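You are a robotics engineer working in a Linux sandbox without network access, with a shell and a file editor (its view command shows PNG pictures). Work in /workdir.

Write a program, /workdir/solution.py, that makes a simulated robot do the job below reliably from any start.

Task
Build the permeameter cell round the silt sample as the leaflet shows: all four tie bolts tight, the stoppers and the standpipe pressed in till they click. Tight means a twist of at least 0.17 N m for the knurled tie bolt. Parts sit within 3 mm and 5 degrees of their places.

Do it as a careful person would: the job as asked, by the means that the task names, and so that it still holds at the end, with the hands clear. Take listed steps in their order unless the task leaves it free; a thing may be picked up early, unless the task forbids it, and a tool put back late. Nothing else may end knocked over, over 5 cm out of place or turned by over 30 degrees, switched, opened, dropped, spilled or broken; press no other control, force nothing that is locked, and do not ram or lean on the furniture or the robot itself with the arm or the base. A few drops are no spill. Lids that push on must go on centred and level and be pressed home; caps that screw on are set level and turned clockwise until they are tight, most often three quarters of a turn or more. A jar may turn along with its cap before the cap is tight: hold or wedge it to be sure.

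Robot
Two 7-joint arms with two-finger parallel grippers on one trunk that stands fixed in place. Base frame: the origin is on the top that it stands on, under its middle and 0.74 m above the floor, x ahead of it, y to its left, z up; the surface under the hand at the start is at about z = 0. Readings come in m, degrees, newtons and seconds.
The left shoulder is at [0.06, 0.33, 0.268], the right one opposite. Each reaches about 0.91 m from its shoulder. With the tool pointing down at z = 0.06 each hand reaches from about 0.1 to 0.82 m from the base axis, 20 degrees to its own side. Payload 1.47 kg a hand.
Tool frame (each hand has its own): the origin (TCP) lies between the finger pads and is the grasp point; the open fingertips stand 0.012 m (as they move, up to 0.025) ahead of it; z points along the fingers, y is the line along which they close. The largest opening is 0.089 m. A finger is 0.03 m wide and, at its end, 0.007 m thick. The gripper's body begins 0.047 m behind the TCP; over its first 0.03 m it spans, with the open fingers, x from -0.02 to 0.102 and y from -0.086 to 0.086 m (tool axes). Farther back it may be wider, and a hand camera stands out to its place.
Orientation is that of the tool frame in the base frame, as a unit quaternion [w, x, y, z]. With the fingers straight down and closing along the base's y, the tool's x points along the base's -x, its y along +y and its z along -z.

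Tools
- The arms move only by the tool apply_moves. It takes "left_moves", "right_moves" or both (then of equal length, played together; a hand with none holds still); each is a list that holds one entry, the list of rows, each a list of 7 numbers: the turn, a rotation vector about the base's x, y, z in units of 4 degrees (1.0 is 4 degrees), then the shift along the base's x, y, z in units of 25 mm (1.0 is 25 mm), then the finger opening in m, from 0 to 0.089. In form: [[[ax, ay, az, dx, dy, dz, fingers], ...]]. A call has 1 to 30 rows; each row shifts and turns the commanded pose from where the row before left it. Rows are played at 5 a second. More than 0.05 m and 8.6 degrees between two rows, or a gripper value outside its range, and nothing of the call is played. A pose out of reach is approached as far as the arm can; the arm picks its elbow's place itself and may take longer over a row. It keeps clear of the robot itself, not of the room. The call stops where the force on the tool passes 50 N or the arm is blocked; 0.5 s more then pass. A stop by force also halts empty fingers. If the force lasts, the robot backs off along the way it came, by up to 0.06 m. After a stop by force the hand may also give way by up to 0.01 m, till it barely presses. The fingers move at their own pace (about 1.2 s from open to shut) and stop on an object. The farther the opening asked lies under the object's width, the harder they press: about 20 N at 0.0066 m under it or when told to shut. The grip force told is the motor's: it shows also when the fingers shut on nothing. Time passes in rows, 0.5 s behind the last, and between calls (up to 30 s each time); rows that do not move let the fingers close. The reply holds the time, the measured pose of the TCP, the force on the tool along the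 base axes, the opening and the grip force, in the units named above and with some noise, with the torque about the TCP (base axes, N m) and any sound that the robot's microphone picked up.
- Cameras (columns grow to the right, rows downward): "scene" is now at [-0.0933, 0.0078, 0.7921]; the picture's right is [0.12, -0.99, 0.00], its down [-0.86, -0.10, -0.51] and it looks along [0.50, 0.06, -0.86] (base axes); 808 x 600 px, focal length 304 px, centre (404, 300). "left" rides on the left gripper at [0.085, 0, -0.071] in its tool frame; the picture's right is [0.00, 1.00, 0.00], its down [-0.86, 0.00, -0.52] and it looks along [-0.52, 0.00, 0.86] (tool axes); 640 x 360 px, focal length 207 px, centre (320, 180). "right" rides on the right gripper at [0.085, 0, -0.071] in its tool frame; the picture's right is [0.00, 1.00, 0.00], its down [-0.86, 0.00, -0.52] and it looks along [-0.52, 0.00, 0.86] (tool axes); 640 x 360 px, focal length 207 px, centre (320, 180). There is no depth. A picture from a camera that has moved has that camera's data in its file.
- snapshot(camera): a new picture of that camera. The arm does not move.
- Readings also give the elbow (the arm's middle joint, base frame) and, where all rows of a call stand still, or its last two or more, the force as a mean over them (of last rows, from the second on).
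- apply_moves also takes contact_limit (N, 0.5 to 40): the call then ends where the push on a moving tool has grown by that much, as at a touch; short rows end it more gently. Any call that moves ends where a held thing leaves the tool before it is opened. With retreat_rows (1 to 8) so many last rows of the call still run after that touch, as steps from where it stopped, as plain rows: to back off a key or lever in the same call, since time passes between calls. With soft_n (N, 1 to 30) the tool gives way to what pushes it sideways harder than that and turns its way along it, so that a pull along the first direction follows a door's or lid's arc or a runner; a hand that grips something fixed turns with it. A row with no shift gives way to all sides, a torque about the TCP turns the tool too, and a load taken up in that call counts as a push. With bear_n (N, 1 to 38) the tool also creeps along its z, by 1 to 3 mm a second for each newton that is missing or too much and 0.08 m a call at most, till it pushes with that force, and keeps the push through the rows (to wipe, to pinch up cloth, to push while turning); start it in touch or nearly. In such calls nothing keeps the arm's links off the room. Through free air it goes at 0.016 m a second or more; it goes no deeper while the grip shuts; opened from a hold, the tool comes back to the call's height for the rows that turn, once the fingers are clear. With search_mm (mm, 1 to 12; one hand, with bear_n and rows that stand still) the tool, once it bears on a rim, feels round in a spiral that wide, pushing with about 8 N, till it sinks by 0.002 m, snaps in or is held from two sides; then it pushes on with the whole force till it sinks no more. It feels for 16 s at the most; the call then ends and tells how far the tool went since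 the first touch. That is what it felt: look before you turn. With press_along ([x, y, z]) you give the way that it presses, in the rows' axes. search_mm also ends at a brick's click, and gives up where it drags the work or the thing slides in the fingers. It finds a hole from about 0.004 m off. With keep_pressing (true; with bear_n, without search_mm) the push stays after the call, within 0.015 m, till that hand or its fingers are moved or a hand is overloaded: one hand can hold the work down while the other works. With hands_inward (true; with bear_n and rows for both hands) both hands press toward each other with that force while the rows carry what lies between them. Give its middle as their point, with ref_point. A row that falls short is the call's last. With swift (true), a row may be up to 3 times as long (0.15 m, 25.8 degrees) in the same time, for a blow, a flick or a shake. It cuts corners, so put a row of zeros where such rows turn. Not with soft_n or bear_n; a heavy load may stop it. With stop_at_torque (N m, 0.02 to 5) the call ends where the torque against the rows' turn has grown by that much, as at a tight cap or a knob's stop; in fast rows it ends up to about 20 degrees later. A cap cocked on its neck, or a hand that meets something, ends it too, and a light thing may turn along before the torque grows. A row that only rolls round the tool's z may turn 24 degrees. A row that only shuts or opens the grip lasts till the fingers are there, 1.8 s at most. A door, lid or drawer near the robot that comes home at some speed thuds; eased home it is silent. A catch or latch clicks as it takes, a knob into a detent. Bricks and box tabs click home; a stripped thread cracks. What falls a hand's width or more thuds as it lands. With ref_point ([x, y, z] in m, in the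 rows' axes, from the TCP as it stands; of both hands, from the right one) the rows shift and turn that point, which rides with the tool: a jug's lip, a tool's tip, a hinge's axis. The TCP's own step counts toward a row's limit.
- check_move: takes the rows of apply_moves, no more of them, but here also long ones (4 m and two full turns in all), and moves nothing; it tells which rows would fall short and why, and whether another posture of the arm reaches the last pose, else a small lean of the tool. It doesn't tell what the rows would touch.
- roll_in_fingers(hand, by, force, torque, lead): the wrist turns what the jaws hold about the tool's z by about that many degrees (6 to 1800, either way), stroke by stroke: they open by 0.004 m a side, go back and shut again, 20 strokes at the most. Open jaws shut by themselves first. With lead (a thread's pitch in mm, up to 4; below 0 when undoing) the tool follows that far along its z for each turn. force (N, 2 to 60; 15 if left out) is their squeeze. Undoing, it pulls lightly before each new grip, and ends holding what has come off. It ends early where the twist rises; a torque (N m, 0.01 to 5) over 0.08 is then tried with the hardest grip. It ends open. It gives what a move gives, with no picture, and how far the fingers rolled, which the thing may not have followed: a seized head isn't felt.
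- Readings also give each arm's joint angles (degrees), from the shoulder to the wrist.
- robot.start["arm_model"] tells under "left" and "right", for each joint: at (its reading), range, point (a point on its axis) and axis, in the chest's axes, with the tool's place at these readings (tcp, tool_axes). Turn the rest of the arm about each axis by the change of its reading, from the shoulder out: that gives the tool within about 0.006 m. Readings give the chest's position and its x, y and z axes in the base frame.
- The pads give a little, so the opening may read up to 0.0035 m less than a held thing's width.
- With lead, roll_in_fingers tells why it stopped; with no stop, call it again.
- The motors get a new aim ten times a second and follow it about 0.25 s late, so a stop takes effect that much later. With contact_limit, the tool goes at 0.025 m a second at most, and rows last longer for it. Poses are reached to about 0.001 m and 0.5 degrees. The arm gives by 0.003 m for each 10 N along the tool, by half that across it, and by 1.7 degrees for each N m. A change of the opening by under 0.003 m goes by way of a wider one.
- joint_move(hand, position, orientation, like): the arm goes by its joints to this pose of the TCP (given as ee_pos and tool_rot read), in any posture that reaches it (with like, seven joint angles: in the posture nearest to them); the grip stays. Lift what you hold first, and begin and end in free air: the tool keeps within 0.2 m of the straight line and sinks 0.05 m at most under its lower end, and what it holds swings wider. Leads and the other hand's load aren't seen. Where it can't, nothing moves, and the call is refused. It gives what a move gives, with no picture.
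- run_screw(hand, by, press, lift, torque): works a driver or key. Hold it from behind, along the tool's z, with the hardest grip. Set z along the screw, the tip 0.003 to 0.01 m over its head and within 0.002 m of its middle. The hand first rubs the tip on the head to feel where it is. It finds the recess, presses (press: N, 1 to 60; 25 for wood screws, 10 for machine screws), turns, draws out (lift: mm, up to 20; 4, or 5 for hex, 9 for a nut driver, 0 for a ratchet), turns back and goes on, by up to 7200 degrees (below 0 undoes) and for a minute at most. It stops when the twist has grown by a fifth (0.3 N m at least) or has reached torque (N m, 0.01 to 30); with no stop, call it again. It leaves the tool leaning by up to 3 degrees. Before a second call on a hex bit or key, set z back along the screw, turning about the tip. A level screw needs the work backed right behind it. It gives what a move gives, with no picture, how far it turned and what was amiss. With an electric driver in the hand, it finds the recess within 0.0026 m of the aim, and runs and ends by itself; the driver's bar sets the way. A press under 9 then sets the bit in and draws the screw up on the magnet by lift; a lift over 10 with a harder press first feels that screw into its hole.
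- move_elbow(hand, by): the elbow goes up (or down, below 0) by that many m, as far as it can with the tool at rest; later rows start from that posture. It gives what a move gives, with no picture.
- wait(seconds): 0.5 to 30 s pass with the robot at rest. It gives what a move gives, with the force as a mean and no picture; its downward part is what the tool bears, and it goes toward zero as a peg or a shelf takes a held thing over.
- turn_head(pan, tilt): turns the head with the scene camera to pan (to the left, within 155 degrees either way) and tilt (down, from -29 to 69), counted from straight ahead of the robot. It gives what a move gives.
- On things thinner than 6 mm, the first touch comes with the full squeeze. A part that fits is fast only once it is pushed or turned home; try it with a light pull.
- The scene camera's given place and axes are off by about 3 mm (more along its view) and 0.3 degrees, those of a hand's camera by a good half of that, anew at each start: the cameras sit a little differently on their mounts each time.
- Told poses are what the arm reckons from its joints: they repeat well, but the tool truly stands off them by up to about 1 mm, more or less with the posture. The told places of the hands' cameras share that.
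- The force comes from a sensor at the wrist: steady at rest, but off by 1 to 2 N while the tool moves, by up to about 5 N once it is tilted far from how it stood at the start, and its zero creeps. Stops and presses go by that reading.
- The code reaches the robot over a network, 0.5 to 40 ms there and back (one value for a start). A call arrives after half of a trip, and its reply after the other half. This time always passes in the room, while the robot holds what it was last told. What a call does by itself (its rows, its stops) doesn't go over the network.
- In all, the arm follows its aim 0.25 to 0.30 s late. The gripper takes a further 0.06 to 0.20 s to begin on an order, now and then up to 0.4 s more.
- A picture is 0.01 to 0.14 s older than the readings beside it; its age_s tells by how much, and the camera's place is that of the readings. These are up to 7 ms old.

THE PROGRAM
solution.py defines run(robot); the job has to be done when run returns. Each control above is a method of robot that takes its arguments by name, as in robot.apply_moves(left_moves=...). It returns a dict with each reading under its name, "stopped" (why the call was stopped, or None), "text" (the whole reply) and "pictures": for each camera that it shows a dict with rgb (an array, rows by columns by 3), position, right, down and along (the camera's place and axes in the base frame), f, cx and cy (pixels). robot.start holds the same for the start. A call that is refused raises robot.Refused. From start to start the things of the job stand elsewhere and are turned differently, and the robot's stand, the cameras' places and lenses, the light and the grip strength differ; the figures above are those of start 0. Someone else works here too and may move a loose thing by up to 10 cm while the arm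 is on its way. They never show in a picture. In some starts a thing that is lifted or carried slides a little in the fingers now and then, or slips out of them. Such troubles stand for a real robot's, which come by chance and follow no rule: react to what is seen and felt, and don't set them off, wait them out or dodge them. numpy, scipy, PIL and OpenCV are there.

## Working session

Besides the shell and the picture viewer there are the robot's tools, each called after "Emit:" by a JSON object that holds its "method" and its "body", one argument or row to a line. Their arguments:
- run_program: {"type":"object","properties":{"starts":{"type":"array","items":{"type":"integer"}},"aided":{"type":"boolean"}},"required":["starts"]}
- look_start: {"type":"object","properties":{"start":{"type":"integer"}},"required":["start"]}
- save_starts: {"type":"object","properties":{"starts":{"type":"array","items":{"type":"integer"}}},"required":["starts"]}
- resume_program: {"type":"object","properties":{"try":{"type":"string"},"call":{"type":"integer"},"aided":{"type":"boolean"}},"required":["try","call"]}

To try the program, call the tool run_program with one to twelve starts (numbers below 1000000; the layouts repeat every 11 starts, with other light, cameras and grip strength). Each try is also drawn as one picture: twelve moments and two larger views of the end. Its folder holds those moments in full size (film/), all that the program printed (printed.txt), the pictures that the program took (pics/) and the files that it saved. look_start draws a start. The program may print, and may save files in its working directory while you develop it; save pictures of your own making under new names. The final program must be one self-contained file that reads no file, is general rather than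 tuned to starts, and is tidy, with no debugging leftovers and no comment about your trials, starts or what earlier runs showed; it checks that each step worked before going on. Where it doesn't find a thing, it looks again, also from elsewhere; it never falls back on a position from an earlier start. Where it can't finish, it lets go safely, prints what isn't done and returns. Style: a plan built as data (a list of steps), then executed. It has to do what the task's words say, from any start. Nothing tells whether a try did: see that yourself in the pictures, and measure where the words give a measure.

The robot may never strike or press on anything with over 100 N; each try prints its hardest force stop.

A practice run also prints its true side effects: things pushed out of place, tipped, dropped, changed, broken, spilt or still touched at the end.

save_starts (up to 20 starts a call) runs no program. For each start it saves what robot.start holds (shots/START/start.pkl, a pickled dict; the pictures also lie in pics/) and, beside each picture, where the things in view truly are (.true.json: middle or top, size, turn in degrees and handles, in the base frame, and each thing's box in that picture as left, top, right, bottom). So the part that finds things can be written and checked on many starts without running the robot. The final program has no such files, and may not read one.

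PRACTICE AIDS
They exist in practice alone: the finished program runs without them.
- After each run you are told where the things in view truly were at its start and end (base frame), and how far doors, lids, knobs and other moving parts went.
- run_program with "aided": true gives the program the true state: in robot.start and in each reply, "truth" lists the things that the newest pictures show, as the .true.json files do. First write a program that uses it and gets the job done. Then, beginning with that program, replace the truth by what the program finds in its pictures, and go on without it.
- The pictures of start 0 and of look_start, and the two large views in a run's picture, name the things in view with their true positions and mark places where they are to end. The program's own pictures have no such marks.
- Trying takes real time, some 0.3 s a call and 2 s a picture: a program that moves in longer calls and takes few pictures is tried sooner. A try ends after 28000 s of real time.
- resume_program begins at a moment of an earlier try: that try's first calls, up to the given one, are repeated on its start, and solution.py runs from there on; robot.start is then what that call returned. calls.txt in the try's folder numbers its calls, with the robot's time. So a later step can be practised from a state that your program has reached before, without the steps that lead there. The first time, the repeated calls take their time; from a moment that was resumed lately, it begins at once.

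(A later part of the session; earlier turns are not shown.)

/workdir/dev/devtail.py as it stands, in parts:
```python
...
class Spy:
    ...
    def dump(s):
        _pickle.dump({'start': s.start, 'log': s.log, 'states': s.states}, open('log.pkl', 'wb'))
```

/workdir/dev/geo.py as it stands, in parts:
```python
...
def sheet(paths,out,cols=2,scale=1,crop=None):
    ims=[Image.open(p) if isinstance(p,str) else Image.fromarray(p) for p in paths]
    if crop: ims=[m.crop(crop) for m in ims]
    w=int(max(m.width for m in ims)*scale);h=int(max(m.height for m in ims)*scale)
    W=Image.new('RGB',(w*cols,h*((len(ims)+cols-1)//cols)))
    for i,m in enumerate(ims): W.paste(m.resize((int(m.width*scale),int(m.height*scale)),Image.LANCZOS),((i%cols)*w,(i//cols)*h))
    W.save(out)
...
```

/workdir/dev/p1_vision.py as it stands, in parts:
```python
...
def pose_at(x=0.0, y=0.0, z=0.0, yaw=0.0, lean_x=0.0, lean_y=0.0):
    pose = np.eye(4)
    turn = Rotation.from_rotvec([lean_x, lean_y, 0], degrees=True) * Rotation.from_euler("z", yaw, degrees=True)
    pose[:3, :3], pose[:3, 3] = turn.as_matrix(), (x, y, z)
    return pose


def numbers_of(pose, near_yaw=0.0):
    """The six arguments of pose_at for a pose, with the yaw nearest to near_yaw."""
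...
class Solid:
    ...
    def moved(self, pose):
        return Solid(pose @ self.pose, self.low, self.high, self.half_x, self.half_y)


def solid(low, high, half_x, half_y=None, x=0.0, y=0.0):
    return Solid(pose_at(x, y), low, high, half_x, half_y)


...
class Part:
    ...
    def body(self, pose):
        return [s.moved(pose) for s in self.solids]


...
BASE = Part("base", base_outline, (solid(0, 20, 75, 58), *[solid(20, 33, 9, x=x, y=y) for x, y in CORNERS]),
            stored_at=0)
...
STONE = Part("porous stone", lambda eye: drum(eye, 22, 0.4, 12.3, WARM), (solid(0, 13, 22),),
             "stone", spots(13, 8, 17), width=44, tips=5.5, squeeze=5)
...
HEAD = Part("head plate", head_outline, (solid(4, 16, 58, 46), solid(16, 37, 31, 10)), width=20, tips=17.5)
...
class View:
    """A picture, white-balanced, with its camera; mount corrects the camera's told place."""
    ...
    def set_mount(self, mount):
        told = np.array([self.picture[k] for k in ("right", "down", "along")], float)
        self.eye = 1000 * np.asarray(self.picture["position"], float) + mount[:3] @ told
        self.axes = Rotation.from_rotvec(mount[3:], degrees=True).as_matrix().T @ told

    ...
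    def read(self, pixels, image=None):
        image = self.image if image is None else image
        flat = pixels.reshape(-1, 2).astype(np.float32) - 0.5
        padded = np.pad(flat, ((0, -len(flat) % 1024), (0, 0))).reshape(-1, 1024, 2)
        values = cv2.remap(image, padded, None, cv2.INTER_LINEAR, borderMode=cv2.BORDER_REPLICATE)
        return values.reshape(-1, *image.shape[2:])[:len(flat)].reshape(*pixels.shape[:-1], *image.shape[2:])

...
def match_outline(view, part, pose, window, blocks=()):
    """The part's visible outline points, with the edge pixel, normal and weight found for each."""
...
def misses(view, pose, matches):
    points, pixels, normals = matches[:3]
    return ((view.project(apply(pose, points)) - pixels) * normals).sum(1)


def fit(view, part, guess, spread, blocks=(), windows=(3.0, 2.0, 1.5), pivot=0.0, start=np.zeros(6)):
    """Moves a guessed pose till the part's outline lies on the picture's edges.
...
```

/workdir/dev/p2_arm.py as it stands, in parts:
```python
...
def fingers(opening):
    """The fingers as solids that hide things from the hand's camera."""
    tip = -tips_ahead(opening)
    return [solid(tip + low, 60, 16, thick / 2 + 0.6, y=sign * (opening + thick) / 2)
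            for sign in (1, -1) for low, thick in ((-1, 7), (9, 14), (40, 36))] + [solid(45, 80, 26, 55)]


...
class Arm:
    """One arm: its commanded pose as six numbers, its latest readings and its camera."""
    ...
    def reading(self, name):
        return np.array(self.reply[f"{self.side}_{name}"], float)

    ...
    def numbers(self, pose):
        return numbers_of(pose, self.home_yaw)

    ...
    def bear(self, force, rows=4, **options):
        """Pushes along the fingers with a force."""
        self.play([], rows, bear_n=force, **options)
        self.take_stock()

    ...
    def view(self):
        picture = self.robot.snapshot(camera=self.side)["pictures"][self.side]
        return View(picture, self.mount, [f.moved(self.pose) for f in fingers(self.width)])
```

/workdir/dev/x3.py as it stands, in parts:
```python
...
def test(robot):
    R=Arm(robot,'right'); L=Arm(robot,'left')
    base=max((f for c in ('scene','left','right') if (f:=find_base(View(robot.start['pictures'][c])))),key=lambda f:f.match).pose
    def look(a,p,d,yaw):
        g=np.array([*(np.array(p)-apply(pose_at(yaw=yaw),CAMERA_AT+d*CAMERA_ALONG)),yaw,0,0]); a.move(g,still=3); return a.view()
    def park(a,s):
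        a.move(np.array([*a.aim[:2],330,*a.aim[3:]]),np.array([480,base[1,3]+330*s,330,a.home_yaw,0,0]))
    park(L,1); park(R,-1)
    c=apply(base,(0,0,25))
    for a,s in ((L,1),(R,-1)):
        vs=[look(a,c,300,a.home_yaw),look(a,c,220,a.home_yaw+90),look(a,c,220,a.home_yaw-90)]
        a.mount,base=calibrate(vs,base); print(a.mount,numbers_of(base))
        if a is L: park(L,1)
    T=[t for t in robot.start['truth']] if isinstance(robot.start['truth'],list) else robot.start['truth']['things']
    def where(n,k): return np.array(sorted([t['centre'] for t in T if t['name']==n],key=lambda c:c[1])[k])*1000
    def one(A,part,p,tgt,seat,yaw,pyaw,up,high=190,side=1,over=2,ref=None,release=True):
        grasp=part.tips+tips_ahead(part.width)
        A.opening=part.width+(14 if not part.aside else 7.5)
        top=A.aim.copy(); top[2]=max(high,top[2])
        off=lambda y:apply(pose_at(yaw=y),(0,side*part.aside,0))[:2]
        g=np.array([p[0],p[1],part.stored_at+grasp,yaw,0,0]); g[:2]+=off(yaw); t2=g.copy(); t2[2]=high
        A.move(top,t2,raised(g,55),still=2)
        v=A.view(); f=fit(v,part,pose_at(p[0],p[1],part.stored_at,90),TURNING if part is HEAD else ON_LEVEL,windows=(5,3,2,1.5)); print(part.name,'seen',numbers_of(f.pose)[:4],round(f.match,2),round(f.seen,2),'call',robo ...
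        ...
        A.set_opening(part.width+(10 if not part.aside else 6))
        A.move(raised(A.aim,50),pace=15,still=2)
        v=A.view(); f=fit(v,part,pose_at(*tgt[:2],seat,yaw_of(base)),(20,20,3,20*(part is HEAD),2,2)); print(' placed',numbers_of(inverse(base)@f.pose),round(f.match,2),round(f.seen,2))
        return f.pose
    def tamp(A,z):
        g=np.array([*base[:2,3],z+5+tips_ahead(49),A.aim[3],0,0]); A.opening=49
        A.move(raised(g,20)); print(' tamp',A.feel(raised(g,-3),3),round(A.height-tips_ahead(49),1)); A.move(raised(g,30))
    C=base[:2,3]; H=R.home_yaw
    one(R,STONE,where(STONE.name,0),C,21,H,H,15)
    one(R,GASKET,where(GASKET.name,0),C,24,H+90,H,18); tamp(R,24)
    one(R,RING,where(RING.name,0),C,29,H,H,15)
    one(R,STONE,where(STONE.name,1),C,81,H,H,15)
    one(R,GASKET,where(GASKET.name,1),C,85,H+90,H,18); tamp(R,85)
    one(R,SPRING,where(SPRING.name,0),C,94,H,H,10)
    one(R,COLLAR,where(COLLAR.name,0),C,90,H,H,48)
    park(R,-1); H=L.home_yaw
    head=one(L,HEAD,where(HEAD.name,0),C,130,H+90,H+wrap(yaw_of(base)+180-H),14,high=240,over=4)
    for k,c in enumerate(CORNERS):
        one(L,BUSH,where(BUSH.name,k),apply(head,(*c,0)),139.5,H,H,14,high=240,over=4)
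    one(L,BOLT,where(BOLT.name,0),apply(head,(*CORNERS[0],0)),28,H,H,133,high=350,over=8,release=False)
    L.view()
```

```bash
cd /workdir/dev; head -24 ../runs/013_start4/printed.txt; python - <<'EOF'
s=open('x3.py').read()
a=s.index("    base=max("); b=s.index("    def look(")
s=s[:a]+"    base=pose_at(403.7,-74.7,0,85)\n"+s[b:]
a=s.index("    park(L,1); park(R,-1)"); b=s.index("    T=[t for")
import re
m=re.findall(r'^\[([^\]]*)\] \[',open('../runs/013_start4/printed.txt').read(),re.M)
s=s[:a]+"    L.mount=np.array(%s); R.mount=np.array(%s)\n"%([float(x) for x in m[0].split()],[float(x) for x in m[1].split()])+"    L.home_yaw=180; R.home_yaw=-180; L.aim=L.numbers(L.pose); R.aim=R.numbers(R.pose); R.opening=68\n"+s[b:]
s=s.replace("    T=[t for t in robot.start['truth']] if isinstance(robot.start['truth'],list) else robot.start['truth']['things']\n","    T=[{'name':n,'centre':c} for n,c in [('head plate',[.585,.193,0])]+[('bolt bush',[.495,.112+.054*k,0]) for k in range(4)]+[('tie bolt',[.361,.111+.054*k,0]) for k in range(4)]]\n")
a=s.index("    one(R,STONE,where(STONE.name,0)"); b=s.index("    park(R,-1); H=")
s=s[:a]+s[b:]
s=s.replace("C,130,","C,131,").replace("139.5","140.5")
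open('x4.py','w').write(s)
EOF
cat p1_vision.py p2_arm.py devtail.py x4.py > ../solution.py
```

```text
[ 0.13 -0.75 -5.18  0.31 -0.01 -0.  ] [403.93 -74.89   0.    85.01   0.     0.  ]
[ 0.6   0.7   0.77  0.14  0.03 -0.  ] [403.72 -74.68   0.    85.03   0.     0.  ]
porous stone seen [ 591.   -348.04    4.     90.  ] 1.0 1.0 call 17
 touch False width 44.0 held [ -0.1   -0.   -29.1  -90.     0.11   0.  ]
 width 44.0 [ 0.2  0.  -0.2]
 base [403.9  -74.53   0.11  85.03] 0.98 0.51
 inhand [  0.29  -0.28 -29.78   0.     0.11   0.1 ] 0.77 0.85
 touch True origin z 21.1 [-0.4  0.1  0.9] call 24
 placed [ 0.68  0.15 20.23 -0.   -0.6  -0.14] 0.96 1.0
rubber gasket seen [ 512.82 -349.42   11.95   90.  ] 0.91 0.95 call 29
 touch False width 11.700000000000001 held [ -0.86 -23.1  -27.38 179.84   0.08   0.24]
 width 11.700000000000001 [-0.3  0.   0.1]
 base [404.12 -74.69   0.12  85.05] 0.99 0.72
 inhand [ -0.44 -23.6  -27.87  -0.     0.08  -0.01] 1.0 0.76
 touch True origin z 31.7 [-0.1 -0.5  0.9] call 36
 placed [-0.02  0.57 24.25 -0.    0.37  0.2 ] 0.77 0.95
 tamp True 30.3
sample ring seen [ 428.71 -248.02    4.05   90.  ] 0.87 1.0 call 44
 touch False width 53.900000000000006 held [  0.19  -0.   -48.05 -89.89  -0.23  -0.  ]
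 width 53.900000000000006 [ 0.2 -0.2 -4.1]
 base [403.8  -74.72   0.07  84.99] 0.97 0.56
 inhand [  1.49  -0.44 -48.41   0.    -0.23  -0.74] 0.54 0.94
 touch True origin z 30.0 [ 0.2 -0.1 -2.3] call 51
 placed [-0.05  0.57 29.76 -0.    0.7  -0.07] 0.82 1.0
```

Emit:
{"method": "resume_program", "body": {
  "try": "013_start4",
  "call": 106
}}

```text
start 4: the program ran to its end; ended at 294 s after 71 calls; force stops 0; side effects: cell bolt0 is still touched; picture: runs/014_start4/film.png
truly, at the start (base frame, m): permeameter base middle [0.405, -0.064, 0.017], turned 85.0 degrees; porous stone middle [0.588, -0.244, 0.011], turned 91.0 degrees; rubber gasket middle [0.51, -0.246, 0.015], turned 91.0 degrees; sample ring middle [0.428, -0.248, 0.032], turned 91.0 degrees; porous stone middle [0.591, -0.348, 0.011], turned 91.0 degrees; rubber gasket middle [0.513, -0.35, 0.015], turned 91.0 degrees; cell spring middle [0.431, -0.352, 0.021], turned 91.0 degrees; cell collar middle [0.352, -0.302, 0.026], turned 91.0 degrees; cell head plate middle [0.585, 0.193, 0.023], turned 90.0 degrees; bolt bush middle [0.495, 0.112, 0.013], turned 90.0 degrees; bolt bush middle [0.495, 0.166, 0.013], turned 90.0 degrees; bolt bush middle [0.494, 0.22, 0.013], turned 90.0 degrees; bolt bush middle [0.494, 0.274, 0.013], turned 90.0 degrees; knurled tie bolt middle [0.361, 0.111, 0.078], turned 90.0 degrees; knurled tie bolt middle [0.361, 0.165, 0.078], turned 90.0 degrees; knurled tie bolt middle [0.36, 0.219, 0.078], turned 90.0 degrees
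truly, at the end (base frame, m): permeameter base middle [0.405, -0.064, 0.017], turned 85.0 degrees; porous stone middle [0.404, -0.075, 0.088], turned 91.0 degrees; rubber gasket middle [0.404, -0.075, 0.089], turned 2.0 degrees; sample ring middle [0.403, -0.075, 0.058], turned 91.0 degrees; rubber gasket middle [0.404, -0.075, 0.028], turned 2.0 degrees; cell collar middle [0.404, -0.075, 0.113], turned 92.0 degrees; cell head plate middle [0.404, -0.076, 0.149], turned 85.0 degrees; bolt bush middle [0.374, -0.027, 0.147], turned 91.0 degrees; bolt bush middle [0.434, -0.124, 0.147], turned 100.0 degrees; bolt bush middle [0.366, -0.119, 0.147], turned 90.0 degrees; bolt bush middle [0.441, -0.033, 0.147], turned 90.0 degrees; knurled tie bolt middle [0.374, -0.026, 0.105], turned 89.0 degrees; knurled tie bolt middle [0.361, 0.165, 0.078], turned 90.0 degrees; knurled tie bolt middle [0.36, 0.219, 0.078], turned 90.0 degrees; knurled tie bolt middle [0.36, 0.273, 0.078], turned 90.0 degrees; bleed stopper middle [0.435, 0.132, 0.021], turned 90.0 degrees
head plate seen [584.68 193.28   3.85  90.04] 1.0 0.77 call 3
 touch False width 22.0 held [  0.08  -0.   -41.95 179.71   0.24  -0.08]
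 width 22.0 [-0.2 -0.1 -3.2]
 base [403.96 -74.69   0.01  84.9 ] 0.92 0.51
 inhand [  0.73   0.15 -42.74 179.71   0.24  -0.31] 0.87 0.74
 touch True origin z 129.7 [ 0.   0.2 -2.4] call 10
 placed [ -0.67  -0.49 128.65  -0.32  -0.17   0.03] 1.0 0.75
bolt bush seen [494.95 111.89   6.    90.  ] 1.0 1.0 call 15
 touch False width 18.700000000000003 held [  0.88  -0.   -32.09 -89.89   0.    -0.23]
 width 18.700000000000003 [-0.3  0.2 -0.2]
 base [403.98 -75.4    0.    84.96] 0.22 1.0
 inhand [  0.55   0.01 -32.18  -0.     0.    -0.35] 0.67 0.71
 touch True origin z 144.0 [-0.1  0.5  0.2] call 22
 placed [ 45.2   32.17 140.47   0.     0.24   0.02] 1.0 1.0
bolt bush seen [495.15 165.85   6.    90.  ] 1.0 1.0 call 27
 touch False width 18.700000000000003 held [ -0.05  -0.   -32.19 -90.     0.11   0.  ]
 width 18.700000000000003 [-0.1  0.2  0. ]
 base [403.9  -74.24   0.01  84.51] 0.51 1.0
 inhand [  0.75   0.22 -31.45  -0.     0.11  -1.25] 0.92 0.71
 touch True origin z 143.8 [-0.3  0.5  0.6] call 34
 placed [-46.16 -36.03 141.09   0.     0.52   0.07] 0.97 1.0
bolt bush seen [495.22 219.82   6.01  90.  ] 0.97 1.0 call 39
 touch False width 18.700000000000003 held [ -0.19  -0.   -31.7  -90.    -0.34   0.11]
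 width 18.700000000000003 [0.1 0.3 0. ]
 base [404.7  -75.52   0.    84.89] 0.2 1.0
 inhand [ -0.29  -0.02 -31.62   0.    -0.34  -0.38] 0.71 0.71
 touch True origin z 139.9 [0.4 0.8 1.2] call 46
 placed [-47.12  33.   140.18   0.     0.35   0.22] 0.79 1.0
bolt bush seen [494.88 273.68   6.01  90.  ] 1.0 1.0 call 51
 touch False width 18.700000000000003 held [  0.05  -0.   -32.09 -90.11  -0.23   0.11]
 width 18.700000000000003 [-0.5  0.2  0.4]
 base [403.72 -74.56   0.    85.01] 0.51 1.0
 inhand [  0.21  -0.36 -31.79   0.    -0.23  -0.94] 0.96 0.74
 touch True origin z 143.8 [-0.2  0.5  0. ] call 58
 placed [ 45.48 -34.95 141.21   0.     0.55   0.08] 1.0 1.0
tie bolt seen [361.6  111.74   3.99  90.  ] 1.0 1.0 call 63
 touch False width 24.9 held [   0.22   -0.   -157.21  -89.54    0.12   -0.11]
 width 24.9 [-0.3  0.5 -0.1]
 base [398.09 -74.42   0.    83.71] 0.23 1.0
 inhand [  -0.14    0.05 -157.84    0.      0.12    0.22] 1.0 0.71
 touch True origin z 30.7 [0.  0.2 0.7] call 70
```

```bash
cd /workdir/dev; python -c "
import geo,glob
fs=sorted(glob.glob('../runs/014_start4/pics/*_left.png'))
print(len(fs))
geo.sheet([fs[i] for i in (-17,-16,-14,-13,-11,-10,-4,-2,-1)],'/tmp/s2.png',cols=3,scale=2,crop=(160,40,480,340))
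"; sed -n '20,24p;32,36p;68,72p' ../runs/014_start4/trace.txt | cut -c1-170
```

```text
18
20 t216 l apply 14  [375.4, -27.0, 186.4, 180.0, -0.1, -0.0] F [-0.3, 0.2, -0.2] Tz 0.0 w 18.7 g 15.9 
21 snap left pic 5
22 t218 l apply 4 {'contact_limit': 3} [375.5, -26.8, 176.1, 180.0, -0.1, -0.0] F [-0.1, 0.5, 0.2] Tz -0.01 w 18.7 g 17.0 stopped in row 4 (left hand): the force on the t
23 t219 l apply 1  [375.4, -26.8, 175.9, 180.0, -0.1, -0.0] F [-0.3, 0.5, 0.1] Tz -0.01 w 29.3 g 0.1 
24 t221 l apply 6  [376.0, -26.7, 226.8, 180.0, -0.1, -0.0] F [-0.5, 0.4, 0.1] Tz -0.01 w 29.3 g 0.0 
32 t234 l apply 17  [433.7, -123.9, 185.8, 180.1, 0.1, 0.0] F [-0.1, 0.2, 0.0] Tz -0.01 w 18.7 g 16.4 
33 snap left pic 8
34 t235 l apply 4 {'contact_limit': 3} [433.5, -124.6, 176.0, 180.0, 0.1, -0.0] F [-0.3, 0.5, 0.6] Tz -0.01 w 18.7 g 16.1 stopped in row 4 (left hand): the force on the t
35 t236 l apply 1  [433.8, -124.6, 175.5, 180.1, 0.1, 0.0] F [-0.2, 0.2, -0.1] Tz 0.0 w 29.3 g 0.1 
36 t238 l apply 6  [433.5, -124.5, 225.5, 180.1, 0.1, 0.0] F [-0.3, 0.0, 0.1] Tz -0.01 w 29.3 g 0.0 
68 t288 l apply 12  [375.0, -26.8, 318.4, 180.0, 0.0, 0.1] F [-0.3, 0.5, -0.1] Tz 0.0 w 24.9 g 22.4 
69 snap left pic 17
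70 t294 l apply 29 {'contact_limit': 3} [375.0, -26.1, 187.9, 180.0, 0.0, 0.1] F [0.0, 0.2, 0.7] Tz 0.01 w 24.9 g 21.9 stopped in row 28 (left hand): the force on the too
71 snap left pic 18
```

View /tmp/s2.png

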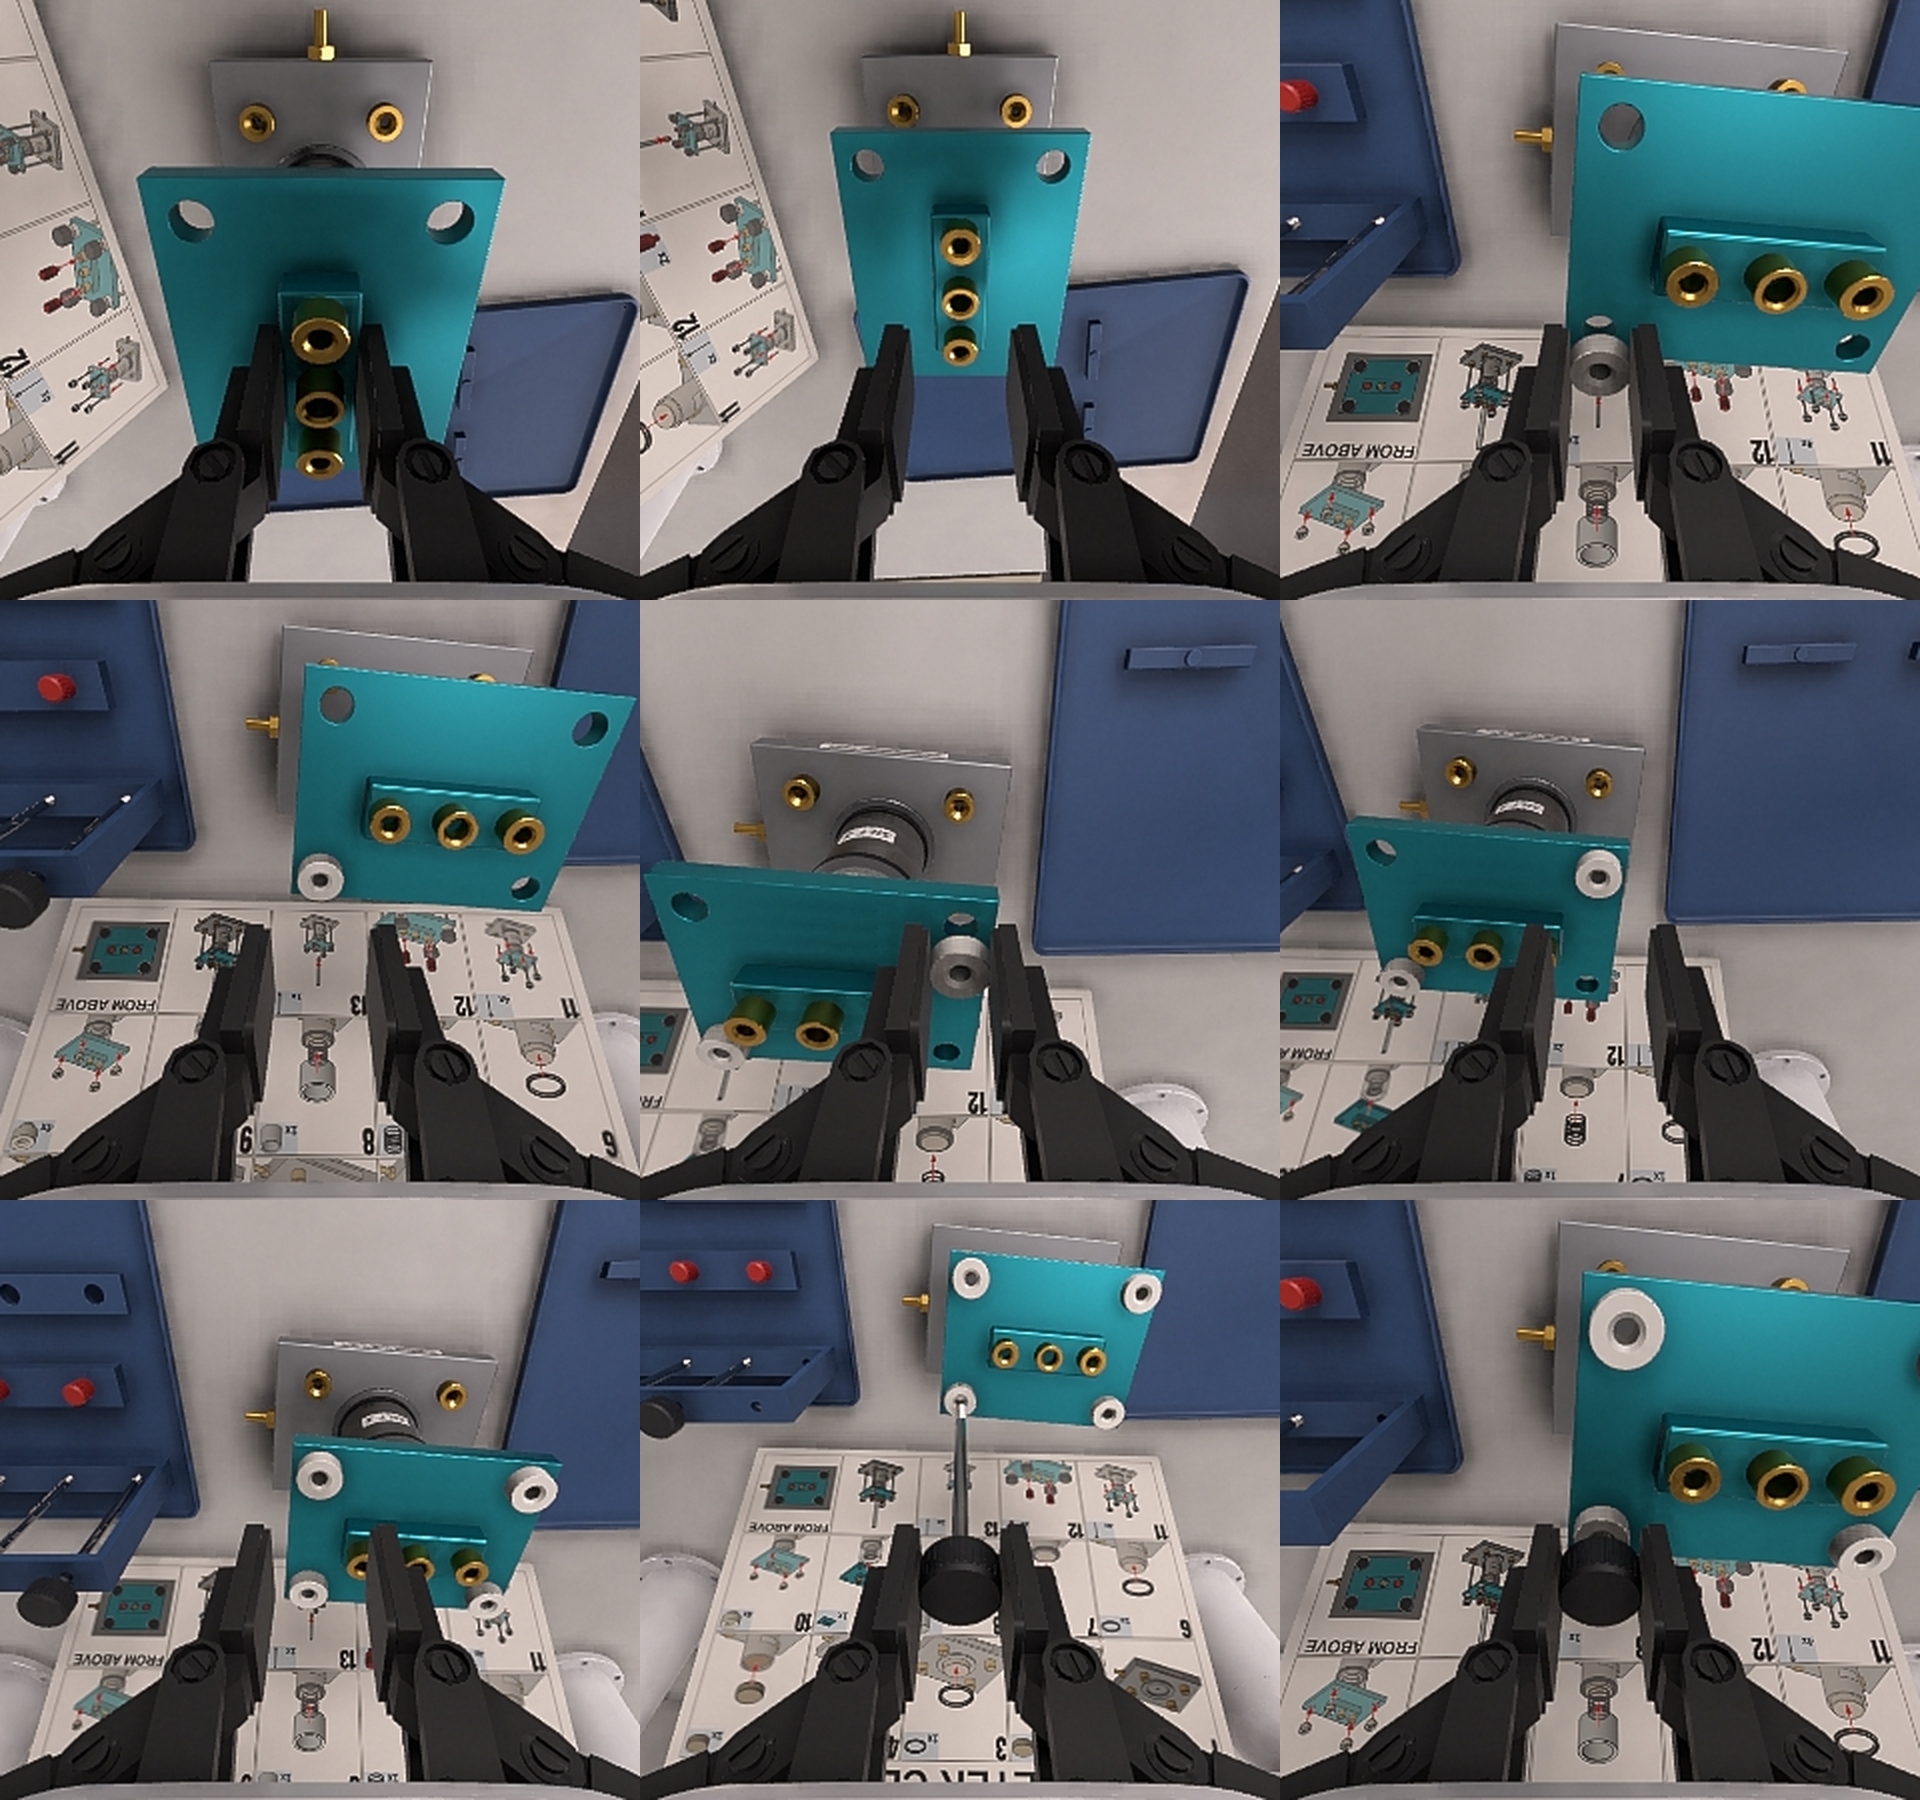

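```bash
cd /workdir/dev; cat > t_bundle.py <<'EOF'
import pickle,sys
exec(open('p1_vision.py').read()+open('p2_arm.py').read())
np.set_printoptions(precision=2,suppress=True,linewidth=160)
def views(run,side):
    D=pickle.load(open(f'../runs/{run}/log.pkl','rb')); out=[]; last=D['start']
    for n,name,kw,r in D['log']:
        if name!='snapshot': last=r
        elif kw['camera']==side:
            P=pose_at(*1000*np.array(last[side+'_ee_pos'])); P[:3,:3]=Rotation.from_quat(np.roll(last[side+'_tool_rot'],-1)).as_matrix()*[-1,1,-1]
            v=View(r['pictures'][side],blocks=[f.moved(P) for f in fingers(1000*last[side+'_gripper_width'])]); v.hand=P; v.n=n; out.append(v)
    return out
if __name__=='__main__':
  base=pose_at(403.9,-74.8,0,85)
  for side,V,m0 in (('left',views('013_start4','left')[:3],[.13,-.75,-5.18,.31,0,0]),('right',views('013_start4','right')[:3],[.6,.7,.77,.14,0,0])):
    obs=[]
    for v in V: obs.append((v,BASE,base,[],'b'))
    if side=='left':
        W=views('014_start4','left'); head=pose_at(403.8,-75.7,130.5,85)
        obs.append((W[0],HEAD,pose_at(584.7,193.3,4,90),[],'t'))
        for i in (1,2,7,8,13,14): obs.append((W[i],BASE,base,HEAD.body(head)+HEAD.body(head@pose_at(z=14))*(i==1),'b'))
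        for i in (2,4,5,7,8,10,11,13,14,16,17): obs.append((W[i],HEAD,head,[],'h'))
    else:
        W=views('013_start4','right')
        for i in (4,5,7,8,10,11): obs.append((W[i],BASE,base,[solid(0,90,29).moved(base)],'b'))
    M=[]
    for v,part,p,bl,k in obs:
        v.set_mount(np.array(m0)); f=fit(v,part,p,(5,5,5,5,0,0),bl,windows=(4,3,2,1.5)); m=match_outline(v,part,f.pose,1.5,bl); M.append(m)
        f2=fit(v,part,p,(5,5,0,5,0,0),bl,windows=(4,3,2,1.5))
        print(side,k,v.n,numbers_of(v.hand)[2:4].round(),numbers_of(f.pose)[:4],round(f.match,2),'fixed z',numbers_of(f2.pose)[[0,1,3]],round(f2.match,2))
    f0=V[0].focal
    for usef in (0,1):
        def res(x):
            P={'b':pose_at(x[7],x[8],0,x[9]),'h':pose_at(*x[10:14]),'t':pose_at(x[14],x[15],4,x[16])}; out=[]
            for (v,part,p,bl,k),m in zip(obs,M):
                v.set_mount(x[:6]); v.focal=f0*(1+usef*x[6]/100); out.append(misses(v,P[k],m)*m[3])
            return np.concatenate(out+[0.01*(x-x0)])
        x0=np.r_[m0,0,403.9,-74.8,85,403.8,-75.7,130.5,85,584.7,193.3,90]
        r=least_squares(res,x0,loss='soft_l1',f_scale=0.4); print(usef,r.x,round(r.cost,1),len(r.fun))
EOF
python t_bundle.py
```

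```text
left b 4 [ 210. -180.] [403.66 -74.98  -0.12  84.96] 1.0 fixed z [403.73 -74.98  84.96] 1.0
left b 6 [142. -90.] [404.02 -74.77   0.04  85.  ] 0.99 fixed z [404.01 -74.79  85.  ] 0.99
left b 8 [142.  90.] [403.95 -74.89  -0.17  85.02] 0.99 fixed z [403.94 -74.96  85.02] 0.99
left t 3 [101. -90.] [584.71 193.11   3.32  90.05] 0.99 fixed z [584.71 193.33  90.05] 1.0
left b 9 [187. -95.] [403.96 -74.5    1.05  84.87] 0.94 fixed z [404.02 -74.7   84.93] 0.92
left b 13 [222. -95.] [403.93 -74.38   1.49  84.83] 1.0 fixed z [403.88 -74.59  84.77] 1.0
left b 33 [ 186. -180.] [404.21 -74.57   0.5   84.79] 0.98 fixed z [404.07 -74.48  84.79] 1.0
left b 37 [ 226. -180.] [404.21 -74.63  -0.04  84.93] 1.0 fixed z [404.23 -74.63  84.94] 1.0
left b 57 [ 186. -180.] [403.79 -74.56   0.15  84.99] 1.0 fixed z [403.73 -74.59  85.  ] 1.0
left b 61 [ 226. -180.] [403.79 -74.89   0.35  85.05] 1.0 fixed z [403.67 -74.95  85.09] 1.0
left h 13 [222. -95.] [404.11 -75.39 128.65  84.66] 1.0 fixed z [404.1  -74.65  84.67] 0.97
left h 21 [ 186. -180.] [403.86 -75.86 129.13  84.79] 0.91 fixed z [404.2  -75.25  84.79] 0.62
left h 25 [ 227. -180.] [404.3  -75.68 128.74  84.77] 0.9 fixed z [404.65 -75.1   84.71] 0.8
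left h 33 [ 186. -180.] [404.45 -75.18 128.81  84.99] 0.68 fixed z [405.79 -76.19  84.85] 0.59
left h 37 [ 226. -180.] [404.64 -74.78 128.64  84.85] 0.72 fixed z [405.85 -75.58  84.66] 0.62
left h 45 [186. 180.] [404.52 -74.91 129.12  84.81] 0.74 fixed z [404.75 -75.57  84.68] 0.55
left h 49 [222. 180.] [404.35 -75.31 129.13  85.28] 0.72 fixed z [404.56 -75.8   85.18] 0.65
left h 57 [ 186. -180.] [404.01 -75.   128.52  84.94] 0.54 fixed z [405.45 -73.96  84.79] 0.48
left h 61 [ 226. -180.] [404.09 -75.47 128.56  84.86] 0.56 fixed z [405.12 -75.17  84.86] 0.54
left h 69 [ 318. -180.] [404.53 -75.33 128.23  85.  ] 0.67 fixed z [404.8  -74.82  85.01] 0.68
left h 71 [ 188. -180.] [403.93 -75.84 129.36  85.12] 0.63 fixed z [404.18 -75.4   85.07] 0.52
0 [ -0.41  -1.68  -4.91   0.04   0.16  -0.19  -0.   403.8  -74.95  85.2  404.39 -75.26 128.88  85.13 584.64 193.42  90.3 ] 188.9 2781
1 [ -0.33  -1.96  -3.42  -0.02   0.13  -0.19  -0.83 403.84 -74.9   85.21 404.28 -75.29 128.54  85.11 584.64 193.48  90.29] 179.6 2781
right b 11 [211. 180.] [403.45 -74.45   0.16  85.1 ] 1.0 fixed z [403.37 -74.46  85.11] 1.0
right b 13 [142. -90.] [403.67 -74.59  -0.06  84.98] 0.99 fixed z [403.67 -74.56  84.99] 0.99
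right b 15 [142.  90.] [403.88 -74.79  -0.06  84.99] 0.99 fixed z [403.88 -74.81  84.98] 0.99
right b 23 [  65. -180.] [404.07 -74.43   0.47  85.01] 1.0 fixed z [403.87 -74.47  85.02] 0.98
right b 27 [100. 180.] [403.91 -74.48   0.71  84.95] 1.0 fixed z [403.65 -74.44  84.94] 0.97
right b 35 [  69. -180.] [404.29 -74.69   0.42  85.04] 1.0 fixed z [404.11 -74.6   85.03] 0.98
right b 39 [ 109. -180.] [403.92 -74.59   0.6   84.99] 0.99 fixed z [403.72 -74.52  84.98] 0.99
right b 50 [ 92. 180.] [403.98 -74.6    0.51  84.95] 0.99 fixed z [403.8  -74.63  84.98] 0.98
right b 54 [128. 180.] [404.12 -74.53   0.58  85.  ] 0.99 fixed z [403.91 -74.53  85.02] 0.99
0 [  0.57   0.89   1.28   0.2    0.04  -0.16   0.   403.71 -74.64  85.18 403.8  -75.7  130.5   85.   584.7  193.3   90.  ] 27.4 701
1 [  0.58   0.91   2.     0.21   0.04  -0.15  -0.49 403.7  -74.65  85.16 403.8  -75.7  130.5   85.   584.7  193.3   90.  ] 26.8 701
```

```bash
cd /workdir/dev; head -2 ../runs/014_start4/calls.txt; tail -3 ../runs/014_start4/calls.txt; cat > x5.py <<'EOF'

def run(robot):
    spy=Spy(robot)
    try: test(spy)
    finally: spy.dump()
def test(robot):
    L=Arm(robot,'left'); L.home_yaw=180; L.aim=L.numbers(L.pose); L.opening=17.6; L.mount=np.array([.13,-.75,-5.18,.31,0,0])
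    print('z0',L.height)
    L.bear(4,rows=3); print('bear',L.height,L.reading('force'))
    for k in range(4):
        r=L.reply=robot.roll_in_fingers(hand='left',by=720,lead=1.0,torque=0.22)
        print(round(L.height,1),numbers_of(L.pose,180),L.width,L.reading('force'),L.reading('wrist_torque'),r['time_s'],[l for l in r['text'].split('\n') if not l.startswith(('left_','right_','chest','head','time'))],{k:v for k,v in r.items() if not k.startswith(('left','right','chest','head','text','pictures'))})
        L.view()
EOF
cat p1_vision.py p2_arm.py devtail.py x5.py > ../solution.py
```

```text
1 5.8 s apply_moves
2 11.5 s apply_moves
175 288.2 s snapshot
176 294.4 s apply_moves
177 294.4 s snapshot
```

Emit:
{"method": "resume_program", "body": {
  "try": "014_start4",
  "call": 176
}}

```text
start 4: the program ran to its end; ended at 492 s after 9 calls; force stops 0; side effects: none; picture: runs/015_start4/film.png
truly, at the start (base frame, m): permeameter base middle [0.405, -0.064, 0.017], turned 85.0 degrees; porous stone middle [0.588, -0.244, 0.011], turned 91.0 degrees; rubber gasket middle [0.51, -0.246, 0.015], turned 91.0 degrees; sample ring middle [0.428, -0.248, 0.032], turned 91.0 degrees; porous stone middle [0.591, -0.348, 0.011], turned 91.0 degrees; rubber gasket middle [0.513, -0.35, 0.015], turned 91.0 degrees; cell spring middle [0.431, -0.352, 0.021], turned 91.0 degrees; cell collar middle [0.352, -0.302, 0.026], turned 91.0 degrees; cell head plate middle [0.585, 0.193, 0.023], turned 90.0 degrees; bolt bush middle [0.495, 0.112, 0.013], turned 90.0 degrees; bolt bush middle [0.495, 0.166, 0.013], turned 90.0 degrees; bolt bush middle [0.494, 0.22, 0.013], turned 90.0 degrees; bolt bush middle [0.494, 0.274, 0.013], turned 90.0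 degrees; knurled tie bolt middle [0.361, 0.111, 0.078], turned 90.0 degrees; knurled tie bolt middle [0.361, 0.165, 0.078], turned 90.0 degrees; knurled tie bolt middle [0.36, 0.219, 0.078], turned 90.0 degrees
truly, at the end (base frame, m): permeameter base middle [0.405, -0.064, 0.017], turned 85.0 degrees; porous stone middle [0.405, -0.075, 0.088], turned 93.0 degrees; rubber gasket middle [0.405, -0.076, 0.089], turned 4.0 degrees; sample ring middle [0.404, -0.075, 0.058], turned 92.0 degrees; rubber gasket middle [0.404, -0.075, 0.028], turned 2.0 degrees; cell collar middle [0.405, -0.076, 0.113], turned 95.0 degrees; cell head plate middle [0.404, -0.074, 0.151], turned 86.0 degrees; bolt bush middle [0.373, -0.026, 0.144], turned 90.0 degrees; bolt bush middle [0.435, -0.122, 0.154], turned 105.0 degrees; bolt bush middle [0.367, -0.117, 0.15], turned 92.0 degrees; bolt bush middle [0.441, -0.031, 0.148], turned 93.0 degrees; knurled tie bolt middle [0.374, -0.026, 0.097], turned 91.0 degrees; knurled tie bolt middle [0.361, 0.165, 0.078], turned 90.0 degrees; knurled tie bolt middle [0.36, 0.219, 0.078], turned 90.0 degrees; knurled tie bolt middle [0.36, 0.273, 0.078], turned 90.0 degrees; bleed stopper middle [0.435, 0.132, 0.021], turned 90.0 degrees
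z0 188.0
bear 188.0 [-1.8  4.   5.1]
186.4 [373.6  -26.   186.4    0.11   0.34  -0.46] 37.6 [-0.5 -0.1  0. ] [ 0.   -0.07  0.  ] 338.0 ['fingers rolled: 720.0', 'strokes: 5'] {'stopped': None, 'time_s': 338.0, 'fingers rolled': 720.0, 'strokes': 5}
184.3 [374.4  -26.1  184.3    0.23  -0.23  -0.8 ] 37.6 [-0.3  0.1 -0.3] [-0.03 -0.05  0.  ] 389.2 ['fingers rolled: 720.0', 'strokes: 5'] {'stopped': None, 'time_s': 389.2, 'fingers rolled': 720.0, 'strokes': 5}
180.8 [374.   -25.8  180.8    0.34  -0.8   -0.23] 37.199999999999996 [-0.3  0.2 -0.2] [-0.05 -0.05 -0.01] 440.4 ['fingers rolled: 720.0', 'strokes: 5'] {'stopped': None, 'time_s': 440.4, 'fingers rolled': 720.0, 'strokes': 5}
179.5 [373.6  -26.   179.5    0.46  -0.57   0.34] 37.6 [-0.5  0.  -0.2] [-0.01 -0.07 -0.01] 491.6 ['fingers rolled: 720.0', 'strokes: 5'] {'stopped': None, 'time_s': 491.6, 'fingers rolled': 720.0, 'strokes': 5}
```

```bash
cd /workdir/dev; ls -la --time-style=full-iso ../runs/015_start4/pics | tail -9; ls -la --time-style=full-iso ../solution.py; python -c "
import geo,glob
fs=sorted(glob.glob('../runs/015_start4/pics/*_left.png'))
geo.sheet(fs[-4:],'/tmp/s2.png',cols=4,scale=3,crop=(240,140,400,290))
"; ls ../runs/015_start4/film
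```

```text
drwxr-xr-x 4 agent agent   4096 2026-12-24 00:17:10.279704972 +0000 ..
-rw-r--r-- 1 agent agent    197 1970-01-01 00:00:00.000000000 +0000 215_left.json
-rw-r--r-- 1 agent agent 287651 1970-01-01 00:00:00.000000000 +0000 215_left.png
-rw-r--r-- 1 agent agent    197 1970-01-01 00:00:00.000000000 +0000 218_left.json
-rw-r--r-- 1 agent agent 286981 1970-01-01 00:00:00.000000000 +0000 218_left.png
-rw-r--r-- 1 agent agent    200 1970-01-01 00:00:00.000000000 +0000 221_left.json
-rw-r--r-- 1 agent agent 289516 1970-01-01 00:00:00.000000000 +0000 221_left.png
-rw-r--r-- 1 agent agent    198 1970-01-01 00:00:00.000000000 +0000 224_left.json
-rw-r--r-- 1 agent agent 293644 1970-01-01 00:00:00.000000000 +0000 224_left.png
-rw-r--r-- 1 agent agent 29800 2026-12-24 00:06:23.223681322 +0000 ../solution.py
00_176s.png
01_186s.png
02_198s.png
03_224s.png
04_236s.png
05_252s.png
06_266s.png
07_282s.png
08_338s.png
09_440s.png
10_492s.png
11_492s.png
```

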